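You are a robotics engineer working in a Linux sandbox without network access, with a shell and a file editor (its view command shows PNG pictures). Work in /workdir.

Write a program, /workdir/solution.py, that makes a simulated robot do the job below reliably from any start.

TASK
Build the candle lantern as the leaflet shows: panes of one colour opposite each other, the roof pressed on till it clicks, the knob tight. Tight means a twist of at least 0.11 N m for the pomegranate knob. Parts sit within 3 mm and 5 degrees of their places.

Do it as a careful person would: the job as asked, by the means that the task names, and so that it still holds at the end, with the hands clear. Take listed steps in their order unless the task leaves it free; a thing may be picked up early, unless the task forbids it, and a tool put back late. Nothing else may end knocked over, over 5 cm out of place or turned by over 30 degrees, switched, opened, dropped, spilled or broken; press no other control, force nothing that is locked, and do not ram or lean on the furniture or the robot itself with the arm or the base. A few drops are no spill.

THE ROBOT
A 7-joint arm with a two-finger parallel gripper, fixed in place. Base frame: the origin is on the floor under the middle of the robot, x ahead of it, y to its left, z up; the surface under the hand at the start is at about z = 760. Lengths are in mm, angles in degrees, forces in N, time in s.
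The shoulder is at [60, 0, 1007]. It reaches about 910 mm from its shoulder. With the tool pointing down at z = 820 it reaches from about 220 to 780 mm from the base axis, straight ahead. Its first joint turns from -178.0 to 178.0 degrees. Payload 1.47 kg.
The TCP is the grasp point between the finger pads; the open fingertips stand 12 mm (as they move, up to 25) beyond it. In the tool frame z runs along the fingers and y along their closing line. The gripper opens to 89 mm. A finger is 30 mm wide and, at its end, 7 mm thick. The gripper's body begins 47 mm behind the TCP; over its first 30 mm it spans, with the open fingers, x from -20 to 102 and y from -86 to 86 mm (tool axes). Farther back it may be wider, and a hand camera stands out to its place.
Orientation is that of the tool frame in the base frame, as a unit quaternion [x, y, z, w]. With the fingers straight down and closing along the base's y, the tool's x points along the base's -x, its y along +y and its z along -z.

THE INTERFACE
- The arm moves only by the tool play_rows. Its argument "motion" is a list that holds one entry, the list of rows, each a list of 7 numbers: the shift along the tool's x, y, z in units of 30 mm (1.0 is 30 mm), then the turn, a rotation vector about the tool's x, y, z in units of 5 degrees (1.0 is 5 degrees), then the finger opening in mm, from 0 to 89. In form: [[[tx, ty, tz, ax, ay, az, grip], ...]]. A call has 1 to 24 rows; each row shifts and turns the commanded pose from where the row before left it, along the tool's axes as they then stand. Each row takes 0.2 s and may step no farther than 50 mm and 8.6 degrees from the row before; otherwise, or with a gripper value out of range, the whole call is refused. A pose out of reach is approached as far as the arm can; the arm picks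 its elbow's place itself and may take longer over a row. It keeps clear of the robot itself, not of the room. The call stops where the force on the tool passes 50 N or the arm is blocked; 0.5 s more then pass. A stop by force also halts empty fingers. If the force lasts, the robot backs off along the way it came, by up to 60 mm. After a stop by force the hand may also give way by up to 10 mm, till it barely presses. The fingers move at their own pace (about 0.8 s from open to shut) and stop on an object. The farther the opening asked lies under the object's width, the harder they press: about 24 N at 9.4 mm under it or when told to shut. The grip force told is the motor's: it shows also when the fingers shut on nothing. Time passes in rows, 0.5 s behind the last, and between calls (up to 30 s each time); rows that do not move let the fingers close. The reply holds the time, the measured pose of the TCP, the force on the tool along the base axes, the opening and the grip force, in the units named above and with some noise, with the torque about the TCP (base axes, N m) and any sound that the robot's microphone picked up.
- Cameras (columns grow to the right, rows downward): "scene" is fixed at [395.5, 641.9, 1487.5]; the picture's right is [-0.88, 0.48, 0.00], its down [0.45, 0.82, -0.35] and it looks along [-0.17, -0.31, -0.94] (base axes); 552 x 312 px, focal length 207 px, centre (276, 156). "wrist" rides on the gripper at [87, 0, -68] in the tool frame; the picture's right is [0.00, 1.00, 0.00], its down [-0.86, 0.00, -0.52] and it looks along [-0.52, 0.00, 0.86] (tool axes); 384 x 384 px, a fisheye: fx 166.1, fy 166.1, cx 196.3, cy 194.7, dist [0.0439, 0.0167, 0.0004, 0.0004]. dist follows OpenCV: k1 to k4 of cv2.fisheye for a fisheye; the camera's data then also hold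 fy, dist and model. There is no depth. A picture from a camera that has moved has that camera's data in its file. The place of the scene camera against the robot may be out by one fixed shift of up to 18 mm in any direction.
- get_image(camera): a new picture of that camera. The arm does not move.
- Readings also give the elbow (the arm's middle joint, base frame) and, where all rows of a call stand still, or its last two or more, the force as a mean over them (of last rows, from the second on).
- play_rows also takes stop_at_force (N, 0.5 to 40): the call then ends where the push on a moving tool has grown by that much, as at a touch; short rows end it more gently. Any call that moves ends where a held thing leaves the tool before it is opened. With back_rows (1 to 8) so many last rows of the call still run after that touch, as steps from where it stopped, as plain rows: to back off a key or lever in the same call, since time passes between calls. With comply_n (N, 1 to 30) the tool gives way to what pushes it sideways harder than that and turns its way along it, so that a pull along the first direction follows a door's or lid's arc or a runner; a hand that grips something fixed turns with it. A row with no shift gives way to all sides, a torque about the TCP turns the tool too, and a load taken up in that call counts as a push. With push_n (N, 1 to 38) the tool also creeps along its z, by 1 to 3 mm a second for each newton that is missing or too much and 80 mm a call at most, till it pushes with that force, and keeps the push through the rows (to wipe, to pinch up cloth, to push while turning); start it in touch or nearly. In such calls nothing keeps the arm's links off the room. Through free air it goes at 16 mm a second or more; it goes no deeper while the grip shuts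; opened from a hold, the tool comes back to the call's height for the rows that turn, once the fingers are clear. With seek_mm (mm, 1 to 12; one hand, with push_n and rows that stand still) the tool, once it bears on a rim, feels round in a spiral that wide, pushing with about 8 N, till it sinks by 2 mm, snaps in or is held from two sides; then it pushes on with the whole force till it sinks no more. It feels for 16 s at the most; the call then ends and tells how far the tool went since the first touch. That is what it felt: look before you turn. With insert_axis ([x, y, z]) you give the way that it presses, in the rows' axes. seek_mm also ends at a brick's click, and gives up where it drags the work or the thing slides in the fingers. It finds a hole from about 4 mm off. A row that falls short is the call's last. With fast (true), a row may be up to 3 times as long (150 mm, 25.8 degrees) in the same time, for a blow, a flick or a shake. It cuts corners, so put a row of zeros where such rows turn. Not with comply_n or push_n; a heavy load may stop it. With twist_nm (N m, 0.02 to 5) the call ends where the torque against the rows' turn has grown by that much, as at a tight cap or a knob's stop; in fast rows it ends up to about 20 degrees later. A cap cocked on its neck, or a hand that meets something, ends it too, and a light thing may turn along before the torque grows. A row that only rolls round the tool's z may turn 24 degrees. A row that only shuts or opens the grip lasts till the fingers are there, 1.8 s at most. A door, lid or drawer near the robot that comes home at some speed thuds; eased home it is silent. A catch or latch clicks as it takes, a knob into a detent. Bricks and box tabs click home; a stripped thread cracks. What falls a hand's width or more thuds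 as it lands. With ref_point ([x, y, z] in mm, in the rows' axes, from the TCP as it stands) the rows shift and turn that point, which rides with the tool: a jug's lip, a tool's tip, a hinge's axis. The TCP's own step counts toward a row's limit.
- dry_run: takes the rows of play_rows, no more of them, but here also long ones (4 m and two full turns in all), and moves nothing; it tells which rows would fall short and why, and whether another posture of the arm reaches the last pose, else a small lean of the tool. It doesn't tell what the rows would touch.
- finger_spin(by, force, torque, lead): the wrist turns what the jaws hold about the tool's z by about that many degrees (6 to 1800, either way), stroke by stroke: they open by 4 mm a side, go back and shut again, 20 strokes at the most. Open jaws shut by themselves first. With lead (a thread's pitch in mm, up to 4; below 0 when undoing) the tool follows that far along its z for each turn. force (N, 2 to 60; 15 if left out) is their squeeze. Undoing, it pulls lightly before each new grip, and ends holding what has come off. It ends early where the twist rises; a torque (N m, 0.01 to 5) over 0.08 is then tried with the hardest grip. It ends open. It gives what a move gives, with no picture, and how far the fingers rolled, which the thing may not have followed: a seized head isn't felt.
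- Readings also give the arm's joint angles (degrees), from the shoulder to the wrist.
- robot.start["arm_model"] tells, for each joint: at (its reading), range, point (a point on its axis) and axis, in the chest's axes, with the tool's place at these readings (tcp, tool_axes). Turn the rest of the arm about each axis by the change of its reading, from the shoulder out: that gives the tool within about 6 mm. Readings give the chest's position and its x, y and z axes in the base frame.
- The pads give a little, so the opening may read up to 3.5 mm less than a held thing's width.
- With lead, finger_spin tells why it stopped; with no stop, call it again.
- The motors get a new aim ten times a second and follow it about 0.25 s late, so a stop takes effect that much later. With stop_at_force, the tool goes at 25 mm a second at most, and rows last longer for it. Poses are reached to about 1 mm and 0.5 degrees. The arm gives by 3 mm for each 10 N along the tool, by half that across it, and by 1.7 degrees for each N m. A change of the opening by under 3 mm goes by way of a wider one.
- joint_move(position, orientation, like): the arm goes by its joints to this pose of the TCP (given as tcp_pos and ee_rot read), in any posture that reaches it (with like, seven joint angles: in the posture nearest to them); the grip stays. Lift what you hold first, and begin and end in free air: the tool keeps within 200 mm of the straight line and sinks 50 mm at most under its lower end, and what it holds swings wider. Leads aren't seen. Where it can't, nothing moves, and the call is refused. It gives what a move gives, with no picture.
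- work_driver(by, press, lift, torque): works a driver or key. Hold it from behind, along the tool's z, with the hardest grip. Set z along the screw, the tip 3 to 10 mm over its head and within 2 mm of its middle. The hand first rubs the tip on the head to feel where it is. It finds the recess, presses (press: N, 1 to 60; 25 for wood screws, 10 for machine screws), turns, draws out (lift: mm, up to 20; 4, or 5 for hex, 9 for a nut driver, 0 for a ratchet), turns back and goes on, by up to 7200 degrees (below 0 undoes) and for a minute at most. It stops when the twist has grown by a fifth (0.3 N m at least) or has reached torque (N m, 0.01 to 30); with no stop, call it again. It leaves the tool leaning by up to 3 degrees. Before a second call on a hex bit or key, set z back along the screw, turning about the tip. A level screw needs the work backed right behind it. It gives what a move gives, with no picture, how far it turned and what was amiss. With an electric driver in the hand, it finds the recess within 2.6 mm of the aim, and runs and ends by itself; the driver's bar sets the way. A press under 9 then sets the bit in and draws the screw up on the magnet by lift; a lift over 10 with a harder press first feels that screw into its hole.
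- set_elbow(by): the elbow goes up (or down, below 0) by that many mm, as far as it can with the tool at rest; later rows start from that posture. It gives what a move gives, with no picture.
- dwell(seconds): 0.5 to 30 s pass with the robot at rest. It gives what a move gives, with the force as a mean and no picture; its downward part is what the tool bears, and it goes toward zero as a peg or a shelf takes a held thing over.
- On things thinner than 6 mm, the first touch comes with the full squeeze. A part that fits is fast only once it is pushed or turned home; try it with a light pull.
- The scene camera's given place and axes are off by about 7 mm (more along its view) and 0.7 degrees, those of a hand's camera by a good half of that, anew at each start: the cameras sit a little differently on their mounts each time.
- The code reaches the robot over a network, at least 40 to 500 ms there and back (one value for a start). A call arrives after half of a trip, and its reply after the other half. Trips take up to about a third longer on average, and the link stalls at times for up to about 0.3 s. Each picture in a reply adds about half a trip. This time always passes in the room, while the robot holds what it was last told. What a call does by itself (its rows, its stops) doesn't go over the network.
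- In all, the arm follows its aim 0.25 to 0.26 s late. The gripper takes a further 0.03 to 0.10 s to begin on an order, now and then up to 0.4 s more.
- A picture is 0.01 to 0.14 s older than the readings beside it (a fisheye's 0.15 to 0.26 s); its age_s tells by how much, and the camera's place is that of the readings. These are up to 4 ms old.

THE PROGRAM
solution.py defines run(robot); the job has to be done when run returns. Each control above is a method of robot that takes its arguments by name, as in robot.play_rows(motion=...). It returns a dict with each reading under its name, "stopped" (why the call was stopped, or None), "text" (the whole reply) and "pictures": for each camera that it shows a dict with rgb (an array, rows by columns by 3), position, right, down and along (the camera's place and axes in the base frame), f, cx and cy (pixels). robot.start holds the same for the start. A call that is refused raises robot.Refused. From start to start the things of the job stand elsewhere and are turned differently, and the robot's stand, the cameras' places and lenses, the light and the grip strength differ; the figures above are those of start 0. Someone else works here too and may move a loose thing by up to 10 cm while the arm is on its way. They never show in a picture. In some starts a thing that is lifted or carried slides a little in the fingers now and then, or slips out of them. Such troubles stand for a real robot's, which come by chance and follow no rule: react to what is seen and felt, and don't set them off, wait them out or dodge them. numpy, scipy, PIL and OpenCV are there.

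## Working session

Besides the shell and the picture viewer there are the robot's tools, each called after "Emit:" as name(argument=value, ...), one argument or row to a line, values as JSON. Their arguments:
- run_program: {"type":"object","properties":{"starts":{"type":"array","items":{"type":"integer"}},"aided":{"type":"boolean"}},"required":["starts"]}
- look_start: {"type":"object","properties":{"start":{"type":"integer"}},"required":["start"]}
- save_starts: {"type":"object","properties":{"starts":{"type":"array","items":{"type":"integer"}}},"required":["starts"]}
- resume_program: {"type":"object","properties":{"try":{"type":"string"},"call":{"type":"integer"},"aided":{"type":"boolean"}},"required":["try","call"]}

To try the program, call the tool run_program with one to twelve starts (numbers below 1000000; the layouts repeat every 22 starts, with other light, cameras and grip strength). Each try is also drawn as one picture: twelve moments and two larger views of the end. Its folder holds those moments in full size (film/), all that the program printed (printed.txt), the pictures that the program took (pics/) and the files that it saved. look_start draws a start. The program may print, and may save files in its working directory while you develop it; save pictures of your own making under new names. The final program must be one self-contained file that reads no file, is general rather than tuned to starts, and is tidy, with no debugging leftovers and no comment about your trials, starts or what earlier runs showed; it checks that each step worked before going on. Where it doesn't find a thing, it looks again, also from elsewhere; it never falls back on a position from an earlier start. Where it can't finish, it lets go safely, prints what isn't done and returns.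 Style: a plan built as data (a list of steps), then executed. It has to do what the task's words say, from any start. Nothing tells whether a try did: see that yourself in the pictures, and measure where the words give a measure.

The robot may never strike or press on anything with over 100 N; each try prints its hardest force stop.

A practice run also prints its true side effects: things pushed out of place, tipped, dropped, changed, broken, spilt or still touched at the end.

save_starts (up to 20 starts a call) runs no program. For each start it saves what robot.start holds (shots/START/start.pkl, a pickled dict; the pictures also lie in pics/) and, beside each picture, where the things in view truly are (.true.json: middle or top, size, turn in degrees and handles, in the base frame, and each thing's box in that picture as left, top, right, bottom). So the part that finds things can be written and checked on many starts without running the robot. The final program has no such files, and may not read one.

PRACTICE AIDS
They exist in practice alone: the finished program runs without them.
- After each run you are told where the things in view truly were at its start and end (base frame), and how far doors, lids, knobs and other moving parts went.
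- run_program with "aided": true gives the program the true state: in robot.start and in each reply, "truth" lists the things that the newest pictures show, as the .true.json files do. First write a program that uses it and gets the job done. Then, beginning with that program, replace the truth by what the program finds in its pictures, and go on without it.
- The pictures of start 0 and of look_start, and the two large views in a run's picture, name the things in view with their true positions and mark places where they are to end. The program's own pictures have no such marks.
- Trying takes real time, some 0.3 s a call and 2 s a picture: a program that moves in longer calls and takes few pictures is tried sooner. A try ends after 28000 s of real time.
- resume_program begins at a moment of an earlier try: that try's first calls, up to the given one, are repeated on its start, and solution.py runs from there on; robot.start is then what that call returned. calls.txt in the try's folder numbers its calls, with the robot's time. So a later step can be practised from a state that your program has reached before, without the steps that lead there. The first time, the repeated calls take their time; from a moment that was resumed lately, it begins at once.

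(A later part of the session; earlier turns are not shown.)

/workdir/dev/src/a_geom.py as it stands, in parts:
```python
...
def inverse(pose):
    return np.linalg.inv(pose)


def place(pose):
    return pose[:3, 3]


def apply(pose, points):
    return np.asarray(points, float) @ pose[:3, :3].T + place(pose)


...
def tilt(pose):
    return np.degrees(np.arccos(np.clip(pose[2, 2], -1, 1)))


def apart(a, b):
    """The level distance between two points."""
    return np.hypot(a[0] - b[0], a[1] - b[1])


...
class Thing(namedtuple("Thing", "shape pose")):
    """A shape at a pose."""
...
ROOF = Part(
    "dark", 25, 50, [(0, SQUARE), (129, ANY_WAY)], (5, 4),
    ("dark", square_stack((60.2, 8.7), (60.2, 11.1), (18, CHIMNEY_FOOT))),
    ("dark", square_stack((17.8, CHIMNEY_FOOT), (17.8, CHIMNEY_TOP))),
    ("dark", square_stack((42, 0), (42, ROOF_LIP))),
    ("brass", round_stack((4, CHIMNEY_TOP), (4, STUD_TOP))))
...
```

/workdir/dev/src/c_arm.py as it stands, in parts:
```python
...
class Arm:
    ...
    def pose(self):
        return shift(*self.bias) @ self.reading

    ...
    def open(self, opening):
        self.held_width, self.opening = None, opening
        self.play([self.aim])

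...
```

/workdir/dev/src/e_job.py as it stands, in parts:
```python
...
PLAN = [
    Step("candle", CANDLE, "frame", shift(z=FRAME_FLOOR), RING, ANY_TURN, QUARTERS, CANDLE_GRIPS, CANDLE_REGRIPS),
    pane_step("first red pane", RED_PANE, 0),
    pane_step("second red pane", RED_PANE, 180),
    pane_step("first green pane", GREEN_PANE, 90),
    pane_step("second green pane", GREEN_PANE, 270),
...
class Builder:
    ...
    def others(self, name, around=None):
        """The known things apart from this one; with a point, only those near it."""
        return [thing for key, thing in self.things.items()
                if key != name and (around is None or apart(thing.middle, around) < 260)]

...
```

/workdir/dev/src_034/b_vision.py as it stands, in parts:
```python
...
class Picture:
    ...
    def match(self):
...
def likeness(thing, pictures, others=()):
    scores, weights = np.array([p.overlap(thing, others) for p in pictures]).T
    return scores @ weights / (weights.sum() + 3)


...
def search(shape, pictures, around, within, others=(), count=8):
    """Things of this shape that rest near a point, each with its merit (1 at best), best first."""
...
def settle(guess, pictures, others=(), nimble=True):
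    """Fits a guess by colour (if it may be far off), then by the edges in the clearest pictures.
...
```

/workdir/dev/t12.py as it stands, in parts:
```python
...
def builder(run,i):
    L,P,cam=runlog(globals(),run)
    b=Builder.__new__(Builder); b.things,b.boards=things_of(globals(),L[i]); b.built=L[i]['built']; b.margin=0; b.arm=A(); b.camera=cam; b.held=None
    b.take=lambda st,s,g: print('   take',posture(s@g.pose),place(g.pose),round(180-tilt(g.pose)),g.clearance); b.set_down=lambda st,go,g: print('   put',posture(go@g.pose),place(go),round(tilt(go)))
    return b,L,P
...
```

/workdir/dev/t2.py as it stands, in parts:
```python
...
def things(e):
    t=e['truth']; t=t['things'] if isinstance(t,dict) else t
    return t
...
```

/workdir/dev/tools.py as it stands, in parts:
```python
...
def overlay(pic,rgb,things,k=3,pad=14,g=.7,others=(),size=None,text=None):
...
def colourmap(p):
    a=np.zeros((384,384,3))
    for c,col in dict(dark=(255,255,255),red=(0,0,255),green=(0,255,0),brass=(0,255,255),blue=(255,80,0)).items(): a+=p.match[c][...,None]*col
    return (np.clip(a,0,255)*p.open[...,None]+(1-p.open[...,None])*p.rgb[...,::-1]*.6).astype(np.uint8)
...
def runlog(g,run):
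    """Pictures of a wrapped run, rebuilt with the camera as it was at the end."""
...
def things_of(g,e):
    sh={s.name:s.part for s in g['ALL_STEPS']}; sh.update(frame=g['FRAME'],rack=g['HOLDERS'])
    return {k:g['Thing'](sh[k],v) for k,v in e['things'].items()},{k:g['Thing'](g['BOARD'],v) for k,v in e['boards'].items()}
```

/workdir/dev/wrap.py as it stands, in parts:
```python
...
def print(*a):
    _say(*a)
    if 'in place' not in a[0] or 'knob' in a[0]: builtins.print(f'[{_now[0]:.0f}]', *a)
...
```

Emit:
run_program(
  starts=[6,37,41,42,43,44,45,46,47,48,49,51],
  aided=true,
)

```text
start 6: the program ran to its end; ended at 1276 s after 631 calls; force stops 0; side effects: lantern candle was dropped, not set down; lantern roof was dropped, not set down; lantern knob was dropped, not set down; picture: runs/037_start6/film.png
truly, at the start (base frame, mm): lantern frame middle [325.0, 449.0, 819.0], turned -43.0 degrees; lantern candle middle [298.0, 200.0, 786.0], turned -97.0 degrees; red glass pane middle [46.0, 530.0, 821.0], turned -45.0 degrees; green glass pane middle [87.0, 571.0, 821.0], turned -45.0 degrees; red glass pane middle [170.0, 652.0, 821.0], turned -45.0 degrees; green glass pane middle [129.0, 612.0, 821.0], turned -45.0 degrees; lantern roof middle [524.0, 57.0, 793.0], turned -153.0 degrees; pomegranate knob middle [219.0, 372.0, 780.0], turned -106.0 degrees; lantern roof board middle [477.0, 306.0, 764.0], turned -45.0 degrees
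truly, at the end (base frame, mm): lantern frame middle [296.0, 514.0, 819.0], turned -38.0 degrees; lantern roof middle [296.0, 514.0, 903.0], turned -128.0 degrees; pomegranate knob middle [296.0, 514.0, 949.0], turned 128.0 degrees; glass pane board middle [107.0, 590.0, 773.0], turned -45.0 degrees; lantern leaflet middle [634.0, 571.0, 893.0], turned -45.0 degrees; lantern roof board middle [477.0, 306.0, 764.0], turned -45.0 degrees; silicone spatula middle [390.0, 878.0, 854.0], turned 118.0 degrees; glass measuring jug middle [408.0, 862.0, 809.0], turned -87.0 degrees
[244] candle: the part slipped out of the fingers
[651] roof: the part slipped out of the fingers
[780] knob: the part slipped out of the fingers
[1274] knob: in place

start 37: the program ran to its end; ended at 290 s after 113 calls; force stops 0; side effects: none; picture: runs/037_start37/film.png
truly, at the start (base frame, mm): lantern frame middle [277.0, 365.0, 819.0], turned 50.0 degrees; lantern candle middle [325.0, 282.0, 780.0], turned -130.0 degrees; red glass pane middle [115.0, 592.0, 821.0], turned -70.0 degrees; green glass pane middle [170.0, 612.0, 821.0], turned -70.0 degrees; red glass pane middle [279.0, 652.0, 821.0], turned -70.0 degrees; green glass pane middle [224.0, 632.0, 821.0], turned -70.0 degrees; lantern roof middle [531.0, 263.0, 802.0], turned 154.0 degrees; pomegranate knob middle [401.0, 389.0, 780.0], turned 95.0 degrees; lantern roof board middle [528.0, 262.0, 764.0], turned -48.0 degrees
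truly, at the end (base frame, mm): lantern frame middle [277.0, 365.0, 819.0], turned 50.0 degrees; lantern candle middle [332.0, 303.0, 787.0], turned -97.0 degrees; red glass pane middle [115.0, 592.0, 821.0], turned -70.0 degrees; green glass pane middle [170.0, 612.0, 821.0], turned -70.0 degrees; red glass pane middle [279.0, 652.0, 821.0], turned -70.0 degrees; green glass pane middle [224.0, 632.0, 821.0], turned -70.0 degrees; lantern roof middle [531.0, 263.0, 802.0], turned 154.0 degrees; pomegranate knob middle [401.0, 389.0, 780.0], turned 95.0 degrees; lantern roof board middle [528.0, 262.0, 764.0], turned -48.0 degrees
[138] candle: the part slipped out of the fingers
[159] candle: there is no way to grip the candle as it lies
[179] candle: there is no way to grip the candle as it lies
[199] candle: there is no way to grip the candle as it lies
[218] candle: there is no way to grip the candle as it lies
[237] candle: there is no way to grip the candle as it lies
[258] candle: there is no way to grip the candle as it lies
[278] candle: there is no way to grip the candle as it lies
[288] Stopped: the candle could not be fitted. Not done: candle, first red pane, second red pane, first green pane, second green pane, roof, knob.

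start 41: the program ran to its end; ended at 832 s after 430 calls; force stops 0; side effects: lantern roof was dropped, not set down; lantern knob was dropped, not set down; picture: runs/037_start41/film.png
truly, at the start (base frame, mm): lantern frame middle [415.0, 129.0, 819.0], turned -32.0 degrees; lantern candle middle [371.0, -20.0, 795.0], turned -37.0 degrees; red glass pane middle [380.0, 418.0, 821.0], turned -87.0 degrees; green glass pane middle [438.0, 420.0, 821.0], turned -87.0 degrees; red glass pane middle [554.0, 426.0, 821.0], turned -87.0 degrees; green glass pane middle [496.0, 423.0, 821.0], turned -87.0 degrees; lantern roof middle [497.0, -90.0, 802.0], turned -103.0 degrees; pomegranate knob middle [346.0, -170.0, 789.0], turned -107.0 degrees; glass pane board middle [467.0, 422.0, 773.0], turned -87.0 degrees
truly, at the end (base frame, mm): lantern frame middle [415.0, 129.0, 819.0], turned -32.0 degrees; green glass pane middle [390.0, 89.0, 826.0], turned 148.0 degrees; green glass pane middle [440.0, 168.0, 826.0], turned 148.0 degrees; lantern roof middle [415.0, 129.0, 903.0], turned -31.0 degrees; pomegranate knob middle [115.0, -149.0, 61.0], turned -75.0 degrees; glass pane board middle [467.0, 422.0, 773.0], turned -87.0 degrees; craft stick middle [632.0, 624.0, 761.0], turned -91.0 degrees; craft stick middle [620.0, 635.0, 761.0], turned -92.0 degrees; craft stick middle [662.0, 619.0, 761.0], turned -88.0 degrees; craft stick middle [647.0, 641.0, 761.0], turned -90.0 degrees; craft stick middle [687.0, 647.0, 761.0], turned -81.0 degrees; silicone spatula middle [847.0, 395.0, 854.0], turned 73.0 degrees; craft stick middle [732.0, 615.0, 761.0], turned -66.0 degrees; glass measuring jug middle [848.0, 371.0, 809.0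], turned -132.0 degrees
[128] candle: the part slipped out of the fingers
[509] roof: the part slipped out of the fingers
[630] knob: the part slipped out of the fingers
[827] Stopped: the knob is nowhere to be seen. Not done: knob.

start 42: the program ran to its end; ended at 222 s after 90 calls; force stops 0; side effects: lantern candle on the floor; picture: runs/037_start42/film.png
truly, at the start (base frame, mm): lantern frame middle [417.0, 212.0, 819.0], turned 71.0 degrees; lantern candle middle [282.0, -119.0, 790.0], turned 149.0 degrees; red glass pane middle [399.0, 411.0, 821.0], turned -86.0 degrees; green glass pane middle [457.0, 415.0, 821.0], turned -86.0 degrees; red glass pane middle [572.0, 423.0, 821.0], turned -86.0 degrees; green glass pane middle [515.0, 419.0, 821.0], turned -86.0 degrees; lantern roof middle [389.0, -171.0, 799.0], turned 179.0 degrees; pomegranate knob middle [343.0, 74.0, 780.0], turned 58.0 degrees; glass pane board middle [486.0, 417.0, 773.0], turned -86.0 degrees; lantern roof board middle [432.0, -42.0, 764.0], turned -90.0 degrees
truly, at the end (base frame, mm): lantern frame middle [417.0, 212.0, 819.0], turned 71.0 degrees; red glass pane middle [399.0, 411.0, 821.0], turned -86.0 degrees; green glass pane middle [457.0, 415.0, 821.0], turned -86.0 degrees; red glass pane middle [572.0, 423.0, 821.0], turned -86.0 degrees; green glass pane middle [515.0, 419.0, 821.0], turned -86.0 degrees; lantern roof middle [389.0, -171.0, 799.0], turned 179.0 degrees; pomegranate knob middle [343.0, 74.0, 780.0], turned 58.0 degrees; sponge middle [375.0, -430.0, 776.0]; spoon rest middle [625.0, -220.0, 774.0], turned -6.0 degrees; trivet middle [600.0, -510.0, 769.0], turned -85.0 degrees; candle snuffer middle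 [408.0, -570.0, 775.0], turned 174.0 degrees; steel wax pitcher middle [763.0, -326.0, 808.0], turned 60.0 degrees; lantern roof board middle [432.0, -42.0, 764.0], turned -90.0 degrees
[127] candle: the part slipped out of the fingers
[199] Stopped: the candle is nowhere to be seen. Not done: candle, first red pane, second red pane, first green pane, second green pane, roof, knob.

start 43: the program ran to its end; ended at 768 s after 414 calls; force stops 0; side effects: none; picture: runs/037_start43/film.png
truly, at the start (base frame, mm): lantern frame middle [316.0, 447.0, 819.0], turned -124.0 degrees; lantern candle middle [218.0, 354.0, 786.0], turned 158.0 degrees; red glass pane middle [121.0, 532.0, 821.0], turned -45.0 degrees; green glass pane middle [161.0, 573.0, 821.0], turned -45.0 degrees; red glass pane middle [243.0, 656.0, 821.0], turned -45.0 degrees; green glass pane middle [202.0, 615.0, 821.0], turned -45.0 degrees; lantern roof middle [531.0, 311.0, 802.0], turned -136.0 degrees; pomegranate knob middle [332.0, 300.0, 780.0], turned -111.0 degrees
truly, at the end (base frame, mm): lantern frame middle [316.0, 447.0, 819.0], turned -124.0 degrees; red glass pane middle [355.0, 421.0, 826.0], turned -124.0 degrees; green glass pane middle [343.0, 486.0, 826.0], turned -34.0 degrees; lantern roof middle [316.0, 447.0, 903.0], turned -124.0 degrees; pomegranate knob middle [403.0, 383.0, 775.0], turned 155.0 degrees; lantern roof board middle [510.0, 246.0, 764.0], turned -47.0 degrees; lantern leaflet middle [659.0, 538.0, 893.0], turned -45.0 degrees; glass pane board middle [181.0, 593.0, 773.0], turned -45.0 degrees
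[126] candle: the part slipped out of the fingers
[493] roof: the part slipped out of the fingers
[622] knob: the part slipped out of the fingers
[649] knob: there is no way to grip the knob as it lies
[666] knob: there is no way to grip the knob as it lies
[683] knob: there is no way to grip the knob as it lies
[701] knob: there is no way to grip the knob as it lies
[721] knob: there is no way to grip the knob as it lies
[740] knob: there is no way to grip the knob as it lies
[758] knob: there is no way to grip the knob as it lies
[766] Stopped: the knob could not be fitted. Not done: knob.

start 44: the program ran to its end; ended at 772 s after 387 calls; force stops 0; side effects: none; picture: runs/037_start44/film.png
truly, at the start (base frame, mm): lantern frame middle [372.0, 486.0, 819.0], turned -136.0 degrees; lantern candle middle [368.0, 326.0, 786.0], turned -156.0 degrees; red glass pane middle [103.0, 552.0, 821.0], turned -53.0 degrees; green glass pane middle [149.0, 587.0, 821.0], turned -53.0 degrees; red glass pane middle [242.0, 657.0, 821.0], turned -53.0 degrees; green glass pane middle [196.0, 622.0, 821.0], turned -53.0 degrees; lantern roof middle [571.0, 130.0, 802.0], turned -38.0 degrees; pomegranate knob middle [328.0, 256.0, 780.0], turned 146.0 degrees; glass pane board middle [173.0, 604.0, 773.0], turned -53.0 degrees
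truly, at the end (base frame, mm): lantern frame middle [372.0, 486.0, 819.0], turned -135.0 degrees; lantern candle middle [373.0, 486.0, 800.0], turned -80.0 degrees; red glass pane middle [338.0, 519.0, 826.0], turned -135.0 degrees; green glass pane middle [339.0, 453.0, 826.0], turned -45.0 degrees; red glass pane middle [406.0, 453.0, 826.0], turned -135.0 degrees; green glass pane middle [406.0, 519.0, 826.0], turned -45.0 degrees; lantern roof middle [575.0, 143.0, 802.0], turned -26.0 degrees; pomegranate knob middle [328.0, 256.0, 780.0], turned 146.0 degrees; lantern leaflet middle [714.0, 502.0, 893.0], turned -45.0 degrees; lantern roof board middle [542.0, 243.0, 764.0], turned -41.0 degrees; spoon rest middle [810.0, 216.0, 774.0], turned 39.0 degrees; steel wax pitcher middle [982.0, 239.0, 808.0], turned 105.0 degrees; left hot plate heat dial middle [1038.0, 339.0, 803.0], turned to 210.0 degrees (shut 210.0, open 0.0)
truly, parts that move: left hot plate heat dial turns from 210 (shut) to 0 (open) degrees: 210 at the start, 210 to 210 on the way, 210 at the end
[130] candle: the part slipped out of the fingers
[564] roof: the part slipped out of the fingers
[768] Stopped: the roof is nowhere to be seen. Not done: roof, knob.

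start 45: the program ran to its end; ended at 1545 s after 713 calls; force stops 0; side effects: lantern candle was dropped, not set down; lantern roof was dropped, not set down; picture: runs/037_start45/film.png
truly, at the start (base frame, mm): lantern frame middle [360.0, 464.0, 819.0], turned 113.0 degrees; lantern candle middle [353.0, 290.0, 786.0], turned -113.0 degrees; red glass pane middle [112.0, 543.0, 821.0], turned -49.0 degrees; green glass pane middle [156.0, 581.0, 821.0], turned -49.0 degrees; red glass pane middle [243.0, 658.0, 821.0], turned -49.0 degrees; green glass pane middle [199.0, 620.0, 821.0], turned -49.0 degrees; lantern roof middle [562.0, 304.0, 802.0], turned 116.0 degrees; pomegranate knob middle [210.0, 346.0, 780.0], turned 80.0 degrees; lantern roof board middle [559.0, 226.0, 764.0], turned -50.0 degrees; lantern leaflet middle [702.0, 517.0, 893.0], turned -48.0 degrees; glass pane board middle [177.0, 601.0, 773.0], turned -49.0 degrees
truly, at the end (base frame, mm): lantern frame middle [360.0, 464.0, 819.0], turned 113.0 degrees; red glass pane middle [342.0, 507.0, 826.0], turned -157.0 degrees; lantern roof middle [360.0, 464.0, 903.0], turned 113.0 degrees; pomegranate knob middle [360.0, 464.0, 949.0], turned 73.0 degrees; glass pane board middle [175.0, 599.0, 773.0], turned -49.0 degrees; lantern leaflet middle [702.0, 517.0, 893.0], turned -48.0 degrees; lantern roof board middle [559.0, 226.0, 764.0], turned -50.0 degrees
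[147] candle: the part slipped out of the fingers
[610] second green pane: the second green pane did not come to rest in its seat
[834] second green pane: the second green pane does not go into its seat
[972] roof: the part slipped out of the fingers
[1106] knob: the part slipped out of the fingers
[1542] knob: in place

start 46: the program ran to its end; ended at 753 s after 405 calls; force stops 0; side effects: lantern knob on the floor; lantern candle was dropped, not set down; lantern knob was dropped, not set down; picture: runs/037_start46/film.png
truly, at the start (base frame, mm): lantern frame middle [278.0, 380.0, 819.0], turned -178.0 degrees; lantern candle middle [425.0, 340.0, 786.0], turned 102.0 degrees; red glass pane middle [80.0, 545.0, 821.0], turned -46.0 degrees; green glass pane middle [122.0, 585.0, 821.0], turned -46.0 degrees; red glass pane middle [205.0, 666.0, 821.0], turned -46.0 degrees; green glass pane middle [164.0, 626.0, 821.0], turned -46.0 degrees; lantern roof middle [491.0, 197.0, 802.0], turned -49.0 degrees; pomegranate knob middle [322.0, 241.0, 780.0], turned -158.0 degrees; lantern roof board middle [484.0, 216.0, 764.0], turned -45.0 degrees; lantern leaflet middle [643.0, 502.0, 893.0], turned -45.0 degrees; glass pane board middle [143.0, 606.0, 773.0], turned -46.0 degrees
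truly, at the end (base frame, mm): lantern frame middle [278.0, 380.0, 819.0], turned -178.0 degrees; red glass pane middle [230.0, 378.0, 826.0], turned -88.0 degrees; green glass pane middle [275.0, 427.0, 826.0], turned -177.0 degrees; lantern roof middle [278.0, 380.0, 903.0], turned 3.0 degrees; glass pane board middle [142.0, 605.0, 773.0], turned -46.0 degrees; silicone spatula middle [425.0, 843.0, 854.0], turned 118.0 degrees; craft stick middle [112.0, 853.0, 761.0], turned -46.0 degrees; craft stick middle [136.0, 871.0, 761.0], turned -43.0 degrees; glass measuring jug middle [443.0, 827.0, 809.0], turned -87.0 degrees; craft stick middle [95.0, 852.0, 761.0], turned -47.0 degrees; craft stick middle [110.0, 875.0, 761.0], turned -45.0 degrees; craft stick middle [188.0, 917.0, 761.0], turned -21.0 degrees; craft stick middle [134.0, 908.0, 761.0], turned -36.0 degrees
[122] candle: the part slipped out of the fingers
[462] roof: the part slipped out of the fingers
[571] knob: the part slipped out of the fingers
[748] Stopped: the knob is nowhere to be seen. Not done: knob.

start 47: the program ran to its end; ended at 279 s after 110 calls; force stops 0; side effects: none; picture: runs/037_start47/film.png
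truly, at the start (base frame, mm): lantern frame middle [331.0, 533.0, 819.0], turned 137.0 degrees; lantern candle middle [175.0, 461.0, 786.0], turned -96.0 degrees; red glass pane middle [50.0, 601.0, 821.0], turned -55.0 degrees; green glass pane middle [97.0, 634.0, 821.0], turned -55.0 degrees; red glass pane middle [192.0, 700.0, 821.0], turned -55.0 degrees; green glass pane middle [145.0, 667.0, 821.0], turned -55.0 degrees; lantern roof middle [431.0, 347.0, 802.0], turned -132.0 degrees; pomegranate knob middle [359.0, 234.0, 789.0], turned -74.0 degrees; glass pane board middle [121.0, 650.0, 773.0], turned -55.0 degrees
truly, at the end (base frame, mm): lantern frame middle [331.0, 533.0, 819.0], turned 137.0 degrees; lantern candle middle [195.0, 520.0, 780.0], turned 169.0 degrees; red glass pane middle [50.0, 601.0, 821.0], turned -55.0 degrees; green glass pane middle [97.0, 634.0, 821.0], turned -55.0 degrees; red glass pane middle [192.0, 700.0, 821.0], turned -55.0 degrees; green glass pane middle [145.0, 667.0, 821.0], turned -55.0 degrees; lantern roof middle [431.0, 347.0, 802.0], turned -132.0 degrees; pomegranate knob middle [359.0, 234.0, 789.0], turned -74.0 degrees; glass pane board middle [121.0, 650.0, 773.0], turned -55.0 degrees; lantern roof board middle [436.0, 326.0, 764.0], turned -48.0 degrees
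[134] candle: the part slipped out of the fingers
[160] candle: there is no way to grip the candle as it lies
[178] candle: there is no way to grip the candle as it lies
[197] candle: there is no way to grip the candle as it lies
[216] candle: there is no way to grip the candle as it lies
[232] candle: there is no way to grip the candle as it lies
[250] candle: there is no way to grip the candle as it lies
[268] candle: there is no way to grip the candle as it lies
[277] Stopped: the candle could not be fitted. Not done: candle, first red pane, second red pane, first green pane, second green pane, roof, knob.

start 48: the program ran to its end; ended at 1051 s after 591 calls; force stops 0; side effects: lantern knob was dropped, not set down; lantern roof was dropped, not set down; lantern candle was dropped, not set down; picture: runs/037_start48/film.png
truly, at the start (base frame, mm): lantern frame middle [275.0, 403.0, 819.0], turned -58.0 degrees; lantern candle middle [264.0, 556.0, 786.0], turned 54.0 degrees; red glass pane middle [60.0, 612.0, 821.0], turned -40.0 degrees; green glass pane middle [98.0, 656.0, 821.0], turned -40.0 degrees; red glass pane middle [173.0, 744.0, 821.0], turned -40.0 degrees; green glass pane middle [135.0, 700.0, 821.0], turned -40.0 degrees; lantern roof middle [541.0, 319.0, 802.0], turned -32.0 degrees; pomegranate knob middle [611.0, 122.0, 780.0], turned -76.0 degrees; lantern roof board middle [493.0, 324.0, 764.0], turned -43.0 degrees
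truly, at the end (base frame, mm): lantern frame middle [275.0, 403.0, 819.0], turned -58.0 degrees; red glass pane middle [250.0, 443.0, 826.0], turned -148.0 degrees; green glass pane middle [235.0, 378.0, 826.0], turned -58.0 degrees; lantern roof middle [275.0, 403.0, 903.0], turned -57.0 degrees; pomegranate knob middle [275.0, 403.0, 949.0], turned 91.0 degrees; lantern roof board middle [493.0, 324.0, 764.0], turned -43.0 degrees; glass pane board middle [115.0, 677.0, 773.0], turned -40.0 degrees
truly, parts that move: left hot plate heat dial turns from 210 (shut) to 0 (open) degrees: 210 at the start, 210 to 210 on the way, 210 at the end
[130] candle: the part slipped out of the fingers
[524] roof: the part slipped out of the fingers
[628] knob: the part slipped out of the fingers
[1049] knob: in place

start 49: the program ran to its end; ended at 1027 s after 536 calls; force stops 0; side effects: lantern candle was dropped, not set down; lantern knob was dropped, not set down; picture: runs/037_start49/film.png
truly, at the start (base frame, mm): lantern frame middle [253.0, 418.0, 819.0], turned -170.0 degrees; lantern candle middle [288.0, 190.0, 786.0], turned 137.0 degrees; red glass pane middle [7.0, 624.0, 821.0], turned -71.0 degrees; green glass pane middle [62.0, 643.0, 821.0], turned -71.0 degrees; red glass pane middle [171.0, 682.0, 821.0], turned -71.0 degrees; green glass pane middle [116.0, 662.0, 821.0], turned -71.0 degrees; lantern roof middle [469.0, 284.0, 802.0], turned 48.0 degrees; pomegranate knob middle [378.0, 364.0, 789.0], turned -157.0 degrees; lantern roof board middle [414.0, 287.0, 764.0], turned -45.0 degrees; glass pane board middle [89.0, 653.0, 773.0], turned -71.0 degrees
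truly, at the end (base frame, mm): lantern frame middle [253.0, 418.0, 819.0], turned -170.0 degrees; red glass pane middle [206.0, 410.0, 826.0], turned -80.0 degrees; green glass pane middle [260.0, 371.0, 826.0], turned -170.0 degrees; lantern roof middle [253.0, 418.0, 903.0], turned 100.0 degrees; pomegranate knob middle [253.0, 418.0, 949.0], turned 166.0 degrees; lantern roof board middle [414.0, 287.0, 764.0], turned -45.0 degrees; glass pane board middle [89.0, 653.0, 773.0], turned -71.0 degrees; lantern leaflet middle [564.0, 589.0, 893.0], turned -43.0 degrees
[129] candle: the part slipped out of the fingers
[508] roof: the part slipped out of the fingers
[632] knob: the part slipped out of the fingers
[1024] knob: in place

start 51: the program ran to its end; ended at 1068 s after 557 calls; force stops 0; side effects: none; picture: runs/037_start51/film.png
truly, at the start (base frame, mm): lantern frame middle [559.0, 287.0, 819.0], turned 5.0 degrees; lantern candle middle [419.0, 19.0, 795.0], turned -125.0 degrees; red glass pane middle [405.0, 509.0, 821.0], turned -93.0 degrees; green glass pane middle [463.0, 507.0, 821.0], turned -93.0 degrees; red glass pane middle [579.0, 501.0, 821.0], turned -93.0 degrees; green glass pane middle [521.0, 504.0, 821.0], turned -93.0 degrees; lantern roof middle [526.0, 130.0, 800.0], turned -11.0 degrees; pomegranate knob middle [450.0, 331.0, 780.0], turned -142.0 degrees; lantern roof board middle [487.0, 19.0, 764.0], turned -98.0 degrees; spoon rest middle [675.0, -220.0, 774.0], turned -6.0 degrees; sponge middle [425.0, -430.0, 776.0]; lantern leaflet middle [843.0, 54.0, 893.0], turned -91.0 degrees
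truly, at the end (base frame, mm): lantern frame middle [559.0, 287.0, 819.0], turned 5.0 degrees; red glass pane middle [554.0, 334.0, 826.0], turned -174.0 degrees; green glass pane middle [512.0, 282.0, 826.0], turned -85.0 degrees; lantern roof middle [559.0, 287.0, 903.0], turned 95.0 degrees; pomegranate knob middle [559.0, 287.0, 949.0], turned 138.0 degrees; glass pane board middle [492.0, 505.0, 773.0], turned -93.0 degrees; lantern roof board middle [487.0, 19.0, 764.0], turned -98.0 degrees; lantern leaflet middle [843.0, 54.0, 893.0], turned -91.0 degrees; silicone spatula middle [897.0, 445.0, 854.0], turned 73.0 degrees; glass measuring jug middle [898.0, 421.0, 809.0], turned -132.0 degrees
truly, parts that move: left hot plate heat dial turns from 210 (shut) to 0 (open) degrees: 210 at the start, 210 to 210 on the way, 210 at the end
[127] candle: the part slipped out of the fingers
[542] roof: the part slipped out of the fingers
[672] knob: the part slipped out of the fingers
[1066] knob: in place
```

```bash
cd /workdir; grep -v elbow runs/037_start44/log.txt | cut -c1-200 | tail -32; echo; grep -v elbow runs/037_start45/log.txt | cut -c1-200 | sed -n '/first green pane: in place/,/second green pane: in place/p'
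```

```text
[402]  #31 in place? True [406.3 452.  825.8] y-135.4 t0.2 (err [ 0.3 -1.  -0.2] y-135 t0)
[402] second red pane: in place
[413]  #33 lantern True [-1.   1.  -0.1]
[413]    rack err [ 0.3 -0.1] -0.0 moved [ 0.3 -0.2]
[413]  #33 first green pane 0.89 [149.6 586.4 821.1] y127.1 t0.3 (err [ 0.6 -0.6  0.1] y-53 t0); []
[435]  #34 hold [0. 0. 0.] [ 0. -0.  0.] true [-0.2  0.3 -0.4] 0
[435]  #34 lantern True [ 0.6 -1.1 -0. ]
[456]    touch [ 0.2  0.  10.8] 4
[467]    seat 0.83
[467]  #36 in place? True [339.  452.9 825.6] y135.0 t0.3 (err [ 0.  -0.1 -0.4] y-45 t0)
[467] first green pane: in place
[475]    rack err [1.1 0.4] 0.0 moved [-0.2  0.3]
[475]  #38 second green pane 0.89 [196.1 621.1 821.4] y127.2 t0.1 (err [ 0.1 -0.9  0.4] y-53 t0); []
[497]  #39 hold [0. 0. 0.] [ 0.  0. -0.] true [ 0.7 -0.2  0.5] 0
[497]  #39 lantern True [ 0.4 -1.  -0. ]
[515]    touch [ 0.7  0.1 11.1] 4
[526]    seat 0.81
[526]  #41 in place? True [406.2 519.2 825.9] y-45.4 t0.3 (err [ 0.2  0.2 -0.1] y-45 t0)
[526] second green pane: in place
[539]  #43 roof 0.79 [571.8 129.2 800.5] y-38.1 t0.1 (err [ 0.8 -0.8 -1.5] y-38 t0); []
[560] INJECT roof [576.6 133.2 993.9]
[564] roof: the part slipped out of the fingers
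[574]  #45 roof 0.84 [575.1 141.6 800.2] y64.3 t0.1 (err [ 0.1 -1.4 -1.8] y-26 t0); []
[588]  #47 roof 0.58 [569.4 144.7 801. ] y64.2 t0.4 (err [-5.6  1.7 -1. ] y-26 t0); []
[642]  #53 roof 0.59 [569.4 144.8 800.7] y64.3 t0.4 (err [-5.6  1.8 -1.3] y-26 t0); []
[654]  #55 roof []
[663]  #57 roof []
[734]  #64 roof 0.59 [569.8 144.4 800.6] y64.3 t0.3 (err [-5.2  1.4 -1.4] y-26 t0); []
[749]  #66 roof []
[768]  #68 roof []
[768] Stopped: the roof is nowhere to be seen. Not done: roof, knob.
[772] cpu 182 real 1432

[553] first green pane: in place
[563]    rack err [-0.2 -0.1] 0.1 moved [0.  0.1]
[563]  #38 second green pane 0.86 [198.5 620.2 820.7] y131.1 t0.1 (err [-0.5  0.2 -0.3] y-49 t0); []
[589]  #39 hold [0. 0. 0.] [0. 0. 0.] true [-0.4  0.9 34.2] 0
[608]    touch [ 0.3  0.1 14.8] 8
[610]    touch [ 0.3  0.1 44.8] 4
[610] second green pane: the second green pane did not come to rest in its seat
[622]  #40 hold [0. 0. 0.] [0. 0. 0.] true [-1.   0.1 34. ] 0
[622]    rack err [-0.2 -0.5] 0.1 moved [-0.   0.4]
[628]    touch [ 0.2  0.2 23.7] 3
[646]    seek [-3.8  0.6] [190.7 625.3 898.3]
[656]    touch [ 0.4  0.3 22.9] 3
[668]    touch [-0.   1.1 22.8] 3
[676]    touch [ 0.9  0.7 22.7] 3
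[689]    touch [-0.1  0.6 22.5] 3
[698]    touch [ 0.7  0.6 22.5] 3
[711]    touch [ 0.5  0.3 22.2] 3
[724]    touch [ 0.4 -0.3 21.7] 3
[736]    touch [-0.4  0.6 21.7] 3
[741]    touch [-0.2  0.3 21.5] 3
[754]    touch [-0.   0.3 21.8] 3
[763]    touch [-0.9  0.1 21.8] 3
[776]    touch [ 0.3  0.1 21.8] 3
[784]    touch [ 0.2 -0.2 21.9] 3
[796]    touch [-0.7  0.9 22.1] 3
[804]    touch [ 0.1  0.6 22. ] 3
[811]    touch [ 0.4  0.1 22.5] 3
[816]    touch [-0.4  0.7 22.1] 3
[825]    touch [-0.8  1.1 22.2] 3
[833]    touch [-0.6  0.8 24.5] 3
[834] second green pane: the second green pane does not go into its seat
[847]  #42 second green pane 0.61 [194.6 621.9 820.4] y131.1 t0.5 (err [ 1.6 -1.1 -0.6] y-49 t0); []
[862]    rack err [-0.5 -0.1] 0.2 moved [-0.2 -0.2]
[862]  #44 second green pane 0.89 [192.5 623.5 820.5] y131.2 t0.2 (err [-0.5  0.5 -0.5] y-49 t0); []
[888]  #45 hold [0. 0. 0.] [0. 0. 0.] true [-0.2  0.9 -0.8] 0
[916]    touch [-0.   0.3 10.8] 4
[932]    seat 0.80
[932]  #47 in place? True [401.9 483.2 825.3] y-67.4 t0.2 (err [-1.1  0.2 -0.7] y-67 t0)
[932] second green pane: in place
```

```bash
cd /workdir/dev; cat > t16.py <<'E'
from t12 import *
b,L,P=builder('037_start44',47); step=PLAN[5]
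g=b.things['roof']; tr=[x for x in L[47]['truth'] if x['name']=='lantern roof'][0]
o=b.others('roof',g.middle)
f=search(ROOF,P[46:48],g.middle,130,o,count=3)
for m,t in f[:5]: print(round(m,2),round(tilt(t.pose)),apply(t.pose,(0,0,33))-tr['centre'],likeness(t,P[46:48],o))
for nim in (False,True):
    m,t=settle(g,P[46:48],o,nimble=nim); print(nim,round(m,2),apply(t.pose,(0,0,33))-tr['centre'],likeness(t,P[46:48],o))
ims=[overlay(P[i],L[i]['rgb'],[x],size=400) for i in (46,47) for x in (f[0][1],g)]+[colourmap(P[46]),colourmap(P[47])]
H=max(i.shape[0] for i in ims); W=max(i.shape[1] for i in ims)
ims=[cv2.copyMakeBorder(i,0,H-i.shape[0],0,W-i.shape[1],0) for i in ims]
cv2.imwrite('/workdir/dev/v.png',np.vstack([np.hstack(ims[:3]),np.hstack(ims[3:])]))
E
python3 t16.py
```

```text
265 101 [0, 10, 75, 80, 85, 90, 95, 100, 105, 110, 115, 120, 125, 130, 135, 140, 145, 150, 155, 160, 165, 170, 175, 180]
0.58 0 [-5.62  1.71 -1.04] 0.6222793
0.47 127 [-5.96  5.11 -7.41] 0.55862355
0.38 146 [-12.8    8.93 -54.44] 0.5723164
0.32 7 [-19.36  10.06 -15.06] 0.5105737
False 0.8 [ 0.19 -1.24 -0.95] 0.63896394
True 0.8 [ 0.19 -1.24 -0.95] 0.63911545
```

View /workdir/dev/v.png

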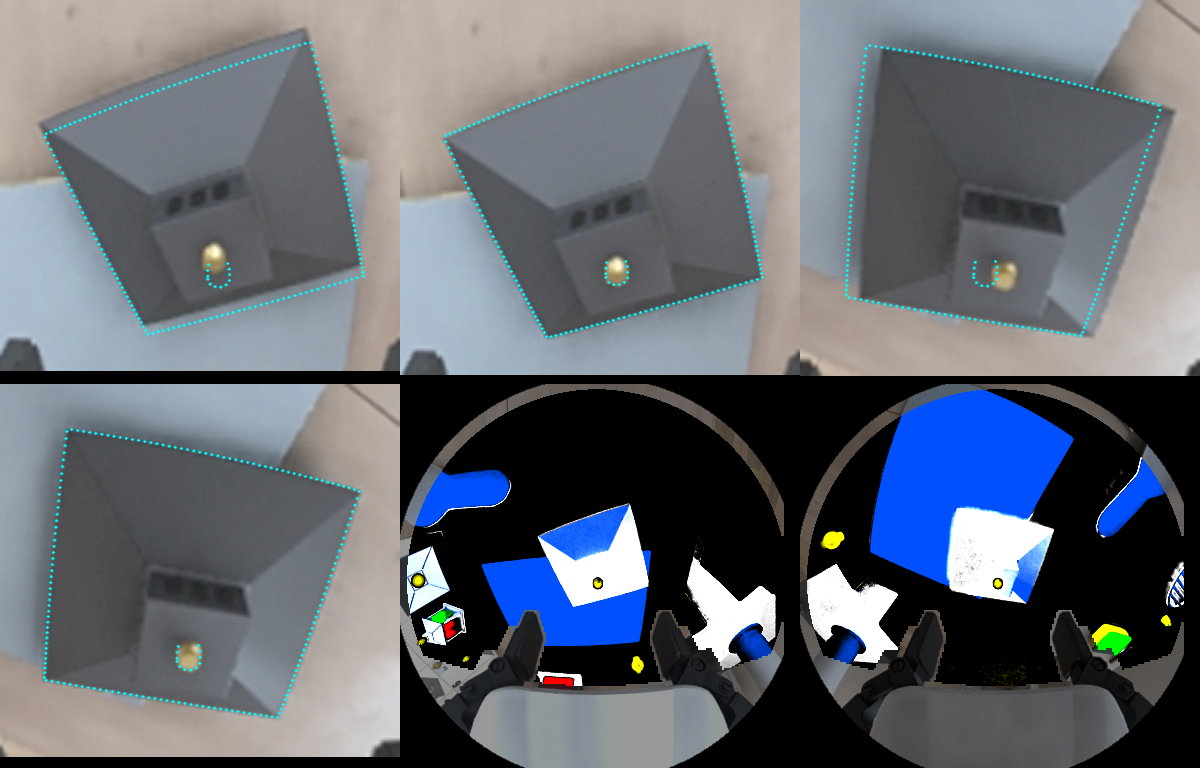

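```bash
cd /workdir; python3 - <<'E'
import glob,re,collections,numpy as np
D=collections.defaultdict(list)
for f in sorted(glob.glob('runs/0[23][0-9]_*/log.txt')):
    if int(f[5:8])<26: continue
    prev=None
    for l in open(f):
        m=re.match(r'\[\d+\]\s+#(\d+) ([a-z ]+?) (0\.\d\d) \[.*?err \[(.*?)\]',l)
        if m:
            e=np.array(m[4].split(),float); D[m[2].replace('first ','').replace('second ','')].append((float(m[3]),round(np.linalg.norm(e[:2]),1),round(e[2],1),f[5:-8],m[1]))
        m=re.match(r'\[\d+\]\s+seat (0\.\d\d)',l)
        if m: prev=float(m[1])
        m=re.match(r'\[\d+\]\s+#(\d+) in place\? (\w+)',l)
        if m: D['seat '+m[2]].append((prev,0,0,f[5:-8],m[1]))
        m=re.match(r'\[\d+\] calib (0\.\d\d)',l)
        if m: D['calib'].append((float(m[1]),0,0,f[5:-8],0))
for k,v in D.items():
    v.sort(key=lambda x:x[0] or 0); print(k,len(v),'median',v[len(v)//2][0]); 
    for x in v[:9]: print('    ',x)
    print('   worst err',sorted(v,key=lambda x:-x[1])[:4])
E
```

```text
calib 46 median 0.84
     (0.07, 0, 0, '037_start6', 0)
     (0.33, 0, 0, '037_start6', 0)
     (0.75, 0, 0, '037_start6', 0)
     (0.76, 0, 0, '033_start4', 0)
     (0.76, 0, 0, '034_start21', 0)
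     (0.77, 0, 0, '033_start1', 0)
     (0.77, 0, 0, '034_start6', 0)
     (0.77, 0, 0, '037_start45', 0)
     (0.78, 0, 0, '033_start6', 0)
   worst err [(0.07, 0, 0, '037_start6', 0), (0.33, 0, 0, '037_start6', 0), (0.75, 0, 0, '037_start6', 0), (0.76, 0, 0, '033_start4', 0)]
candle 139 median 0.81
     (0.6, np.float64(3.7), np.float64(-0.3), '037_start43', '13')
     (0.63, np.float64(0.8), np.float64(-0.7), '037_start49', '13')
     (0.64, np.float64(1.9), np.float64(-0.1), '037_start46', '13')
     (0.65, np.float64(1.2), np.float64(-0.6), '037_start41', '13')
     (0.65, np.float64(2.6), np.float64(-1.4), '037_start6', '30')
     (0.66, np.float64(1.7), np.float64(-0.5), '037_start48', '13')
     (0.71, np.float64(0.4), np.float64(0.6), '034_start21', '11')
     (0.71, np.float64(1.6), np.float64(0.2), '034_start25', '11')
     (0.72, np.float64(0.7), np.float64(-0.1), '026_start3', '19')
   worst err [(0.6, np.float64(3.7), np.float64(-0.3), '037_start43', '13'), (0.65, np.float64(2.6), np.float64(-1.4), '037_start6', '30'), (0.86, np.float64(2.1), np.float64(-0.2), '033_start12', '15'), (0.86, np.float64(2.0), np.float64(-0.7), '026_start12', '11')]
seat True 267 median 0.81
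     (0.65, 0, 0, '034_start6', '19')
     (0.67, 0, 0, '033_start4', '19')
     (0.68, 0, 0, '034_start19', '19')
     (0.68, 0, 0, '037_start45', '26')
     (0.68, 0, 0, '037_start6', '40')
     (0.69, 0, 0, '026_start13', '35')
     (0.69, 0, 0, '034_start25', '19')
     (0.69, 0, 0, '037_start48', '23')
     (0.7, 0, 0, '033_start7', '27')
   worst err [(0.65, 0, 0, '034_start6', '19'), (0.67, 0, 0, '033_start4', '19'), (0.68, 0, 0, '034_start19', '19'), (0.68, 0, 0, '037_start45', '26')]
red pane 80 median 0.86
     (0.71, np.float64(0.8), np.float64(0.4), '026_start18', '45')
     (0.71, np.float64(0.6), np.float64(0.4), '034_start40', '21')
     (0.78, np.float64(1.6), np.float64(0.6), '026_start12', '29')
     (0.78, np.float64(1.6), np.float64(0.3), '033_start12', '25')
     (0.8, np.float64(1.0), np.float64(-0.1), '033_start11', '37')
     (0.8, np.float64(0.8), np.float64(-0.1), '034_start21', '16')
     (0.8, np.float64(0.9), np.float64(-0.3), '037_start45', '23')
     (0.8, np.float64(1.6), np.float64(0.2), '037_start51', '28')
     (0.81, np.float64(0.7), np.float64(-0.2), '033_start1', '20')
   worst err [(0.87, np.float64(1.8), np.float64(0.2), '034_start25', '16'), (0.83, np.float64(1.7), np.float64(0.1), '033_start4', '16'), (0.87, np.float64(1.7), np.float64(0.7), '034_start20', '21'), (0.78, np.float64(1.6), np.float64(0.6), '026_start12', '29')]
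green pane 80 median 0.86
     (0.61, np.float64(1.9), np.float64(-0.6), '037_start45', '42')
     (0.74, np.float64(1.7), np.float64(0.3), '033_start12', '38')
     (0.75, np.float64(1.2), np.float64(0.4), '026_start12', '42')
     (0.81, np.float64(1.1), np.float64(0.5), '026_start18', '55')
     (0.81, np.float64(0.7), np.float64(0.1), '026_start2', '35')
     (0.81, np.float64(0.8), np.float64(-0.0), '034_start24', '31')
     (0.82, np.float64(1.1), np.float64(-0.1), '033_start14', '51')
     (0.82, np.float64(1.3), np.float64(0.2), '033_start4', '40')
     (0.82, np.float64(1.1), np.float64(0.0), '037_start46', '35')
   worst err [(0.61, np.float64(1.9), np.float64(-0.6), '037_start45', '42'), (0.74, np.float64(1.7), np.float64(0.3), '033_start12', '38'), (0.86, np.float64(1.7), np.float64(0.3), '034_start35', '31'), (0.88, np.float64(1.7), np.float64(0.5), '034_start25', '26')]
roof 61 median 0.81
     (0.58, np.float64(5.9), np.float64(-1.0), '037_start44', '47')
     (0.59, np.float64(5.9), np.float64(-1.3), '037_start44', '53')
     (0.59, np.float64(5.4), np.float64(-1.4), '037_start44', '64')
     (0.73, np.float64(1.5), np.float64(-0.9), '037_start43', '44')
     (0.74, np.float64(1.6), np.float64(-2.5), '037_start43', '42')
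     (0.77, np.float64(0.4), np.float64(-0.4), '026_start3', '56')
     (0.77, np.float64(1.1), np.float64(-1.5), '033_start1', '40')
     (0.77, np.float64(0.8), np.float64(-0.1), '034_start21', '45')
     (0.77, np.float64(0.9), np.float64(-1.7), '037_start6', '59')
   worst err [(0.58, np.float64(5.9), np.float64(-1.0), '037_start44', '47'), (0.59, np.float64(5.9), np.float64(-1.3), '037_start44', '53'), (0.59, np.float64(5.4), np.float64(-1.4), '037_start44', '64'), (0.74, np.float64(1.6), np.float64(-2.5), '037_start43', '42')]
knob 103 median 0.79
     (0.36, np.float64(503.9), np.float64(761.6), '037_start46', '59')
     (0.38, np.float64(711.5), np.float64(716.8), '037_start41', '70')
     (0.39, np.float64(377.3), np.float64(713.4), '037_start41', '51')
     (0.39, np.float64(456.5), np.float64(762.6), '037_start46', '68')
     (0.42, np.float64(732.5), np.float64(712.4), '037_start41', '72')
     (0.65, np.float64(1.0), np.float64(0.2), '034_start37', '53')
     (0.69, np.float64(1.3), np.float64(-1.4), '034_start37', '55')
     (0.69, np.float64(1.2), np.float64(0.0), '037_start43', '59')
     (0.7, np.float64(472.9), np.float64(-24.4), '033_start9', '53')
   worst err [(0.42, np.float64(732.5), np.float64(712.4), '037_start41', '72'), (0.38, np.float64(711.5), np.float64(716.8), '037_start41', '70'), (0.36, np.float64(503.9), np.float64(761.6), '037_start46', '59'), (0.71, np.float64(473.3), np.float64(-25.0), '033_start9', '49')]
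```

```bash
cd /workdir/dev; cat > t17.py <<'E'
from t12 import *
import re,collections
D=collections.defaultdict(list)
for f in sorted(glob.glob('/workdir/runs/03[347]_*/log.txt')):
    run=f.split('/')[-2]
    idx=[int(m[1]) for m in re.finditer(r'#(\d+) in place\? True',open(f).read())]
    if not idx: continue
    L,P,cam=runlog(globals(),run)
    for i in idx:
        things,_=things_of(globals(),L[i]); k=len(L[i]['built'])-1
        for j,step in enumerate(PLAN):
            if j<k or step.base not in things or (step.base=='roof' and k<5) or (j>4 and j>k+1): continue
            g=Thing(step.part,things[step.base].pose@step.seat)
            o=[t for n,t in things.items() if n!=step.name and apart(t.middle,g.middle)<260]
            m,t=settle(g,P[i-1:i+1],o,nimble=False)
            off=inverse(g.pose)@t.pose
            seated=apart(place(off),(0,0))<2.5 and -3<off[2,3]<3 and tilt(off)<4
            D[step.name,'there' if j==k else 'empty'].append((round(float(m),2),int(seated),run[4:],i))
for k,v in sorted(D.items()):
    v.sort(reverse=k[1]=='empty'); print(k,len(v),v[len(v)//2][0],v[:5])
E
python3 t17.py
```

```text
265 101 [0, 10, 75, 80, 85, 90, 95, 100, 105, 110, 115, 120, 125, 130, 135, 140, 145, 150, 155, 160, 165, 170, 175, 180]
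('candle', 'there') 32 0.91 [(0.89, 1, 'start1', 18), (0.89, 1, 'start25', 14), (0.89, 1, 'start40', 14), (0.9, 1, 'start14', 34), (0.9, 1, 'start17', 14)]
('first green pane', 'empty') 96 0.0 [(0.03, 1, 'start5', 27), (0.03, 1, 'start49', 23), (0.03, 1, 'start21', 14), (0.02, 1, 'start6', 14), (0.02, 1, 'start46', 18)]
('first green pane', 'there') 32 0.82 [(0.7, 1, 'start9', 37), (0.78, 1, 'start6', 50), (0.79, 1, 'start12', 36), (0.79, 1, 'start19', 29), (0.8, 1, 'start30', 29)]
('first red pane', 'empty') 32 0.01 [(0.02, 1, 'start6', 35), (0.02, 1, 'start6', 14), (0.02, 1, 'start48', 18), (0.02, 1, 'start44', 21), (0.02, 1, 'start35', 14)]
('first red pane', 'there') 32 0.73 [(0.65, 1, 'start6', 19), (0.66, 1, 'start4', 19), (0.66, 1, 'start45', 26), (0.68, 1, 'start48', 23), (0.69, 1, 'start17', 19)]
('knob', 'empty') 31 0.04 [(0.06, 0, 'start6', 64), (0.06, 0, 'start0', 47), (0.05, 1, 'start24', 39), (0.05, 0, 'start51', 50), (0.05, 0, 'start45', 56)]
('knob', 'there') 27 0.82 [(0.78, 1, 'start11', 63), (0.78, 1, 'start35', 54), (0.79, 1, 'start25', 44), (0.79, 1, 'start6', 51), (0.79, 1, 'start6', 79)]
('roof', 'empty') 32 0.07 [(0.2, 0, 'start25', 34), (0.17, 0, 'start6', 55), (0.16, 0, 'start37', 41), (0.15, 1, 'start44', 41), (0.14, 0, 'start43', 38)]
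('roof', 'there') 31 0.87 [(0.76, 1, 'start43', 47), (0.76, 1, 'start6', 39), (0.77, 1, 'start6', 64), (0.78, 1, 'start11', 55), (0.78, 1, 'start35', 39)]
('second green pane', 'empty') 128 0.0 [(0.02, 1, 'start44', 36), (0.01, 1, 'start6', 50), (0.01, 1, 'start51', 36), (0.01, 1, 'start46', 33), (0.01, 1, 'start1', 33)]
('second green pane', 'there') 32 0.81 [(0.78, 1, 'start20', 34), (0.78, 1, 'start21', 43), (0.78, 1, 'start25', 34), (0.78, 1, 'start43', 38), (0.79, 1, 'start41', 38)]
('second red pane', 'empty') 64 0.0 [(0.03, 1, 'start6', 35), (0.03, 1, 'start5', 22), (0.03, 1, 'start49', 18), (0.03, 1, 'start0', 22), (0.02, 1, 'start9', 22)]
('second red pane', 'there') 32 0.78 [(0.73, 1, 'start37', 31), (0.73, 1, 'start6', 45), (0.75, 1, 'start11', 40), (0.75, 1, 'start17', 24), (0.75, 1, 'start30', 24)]
```

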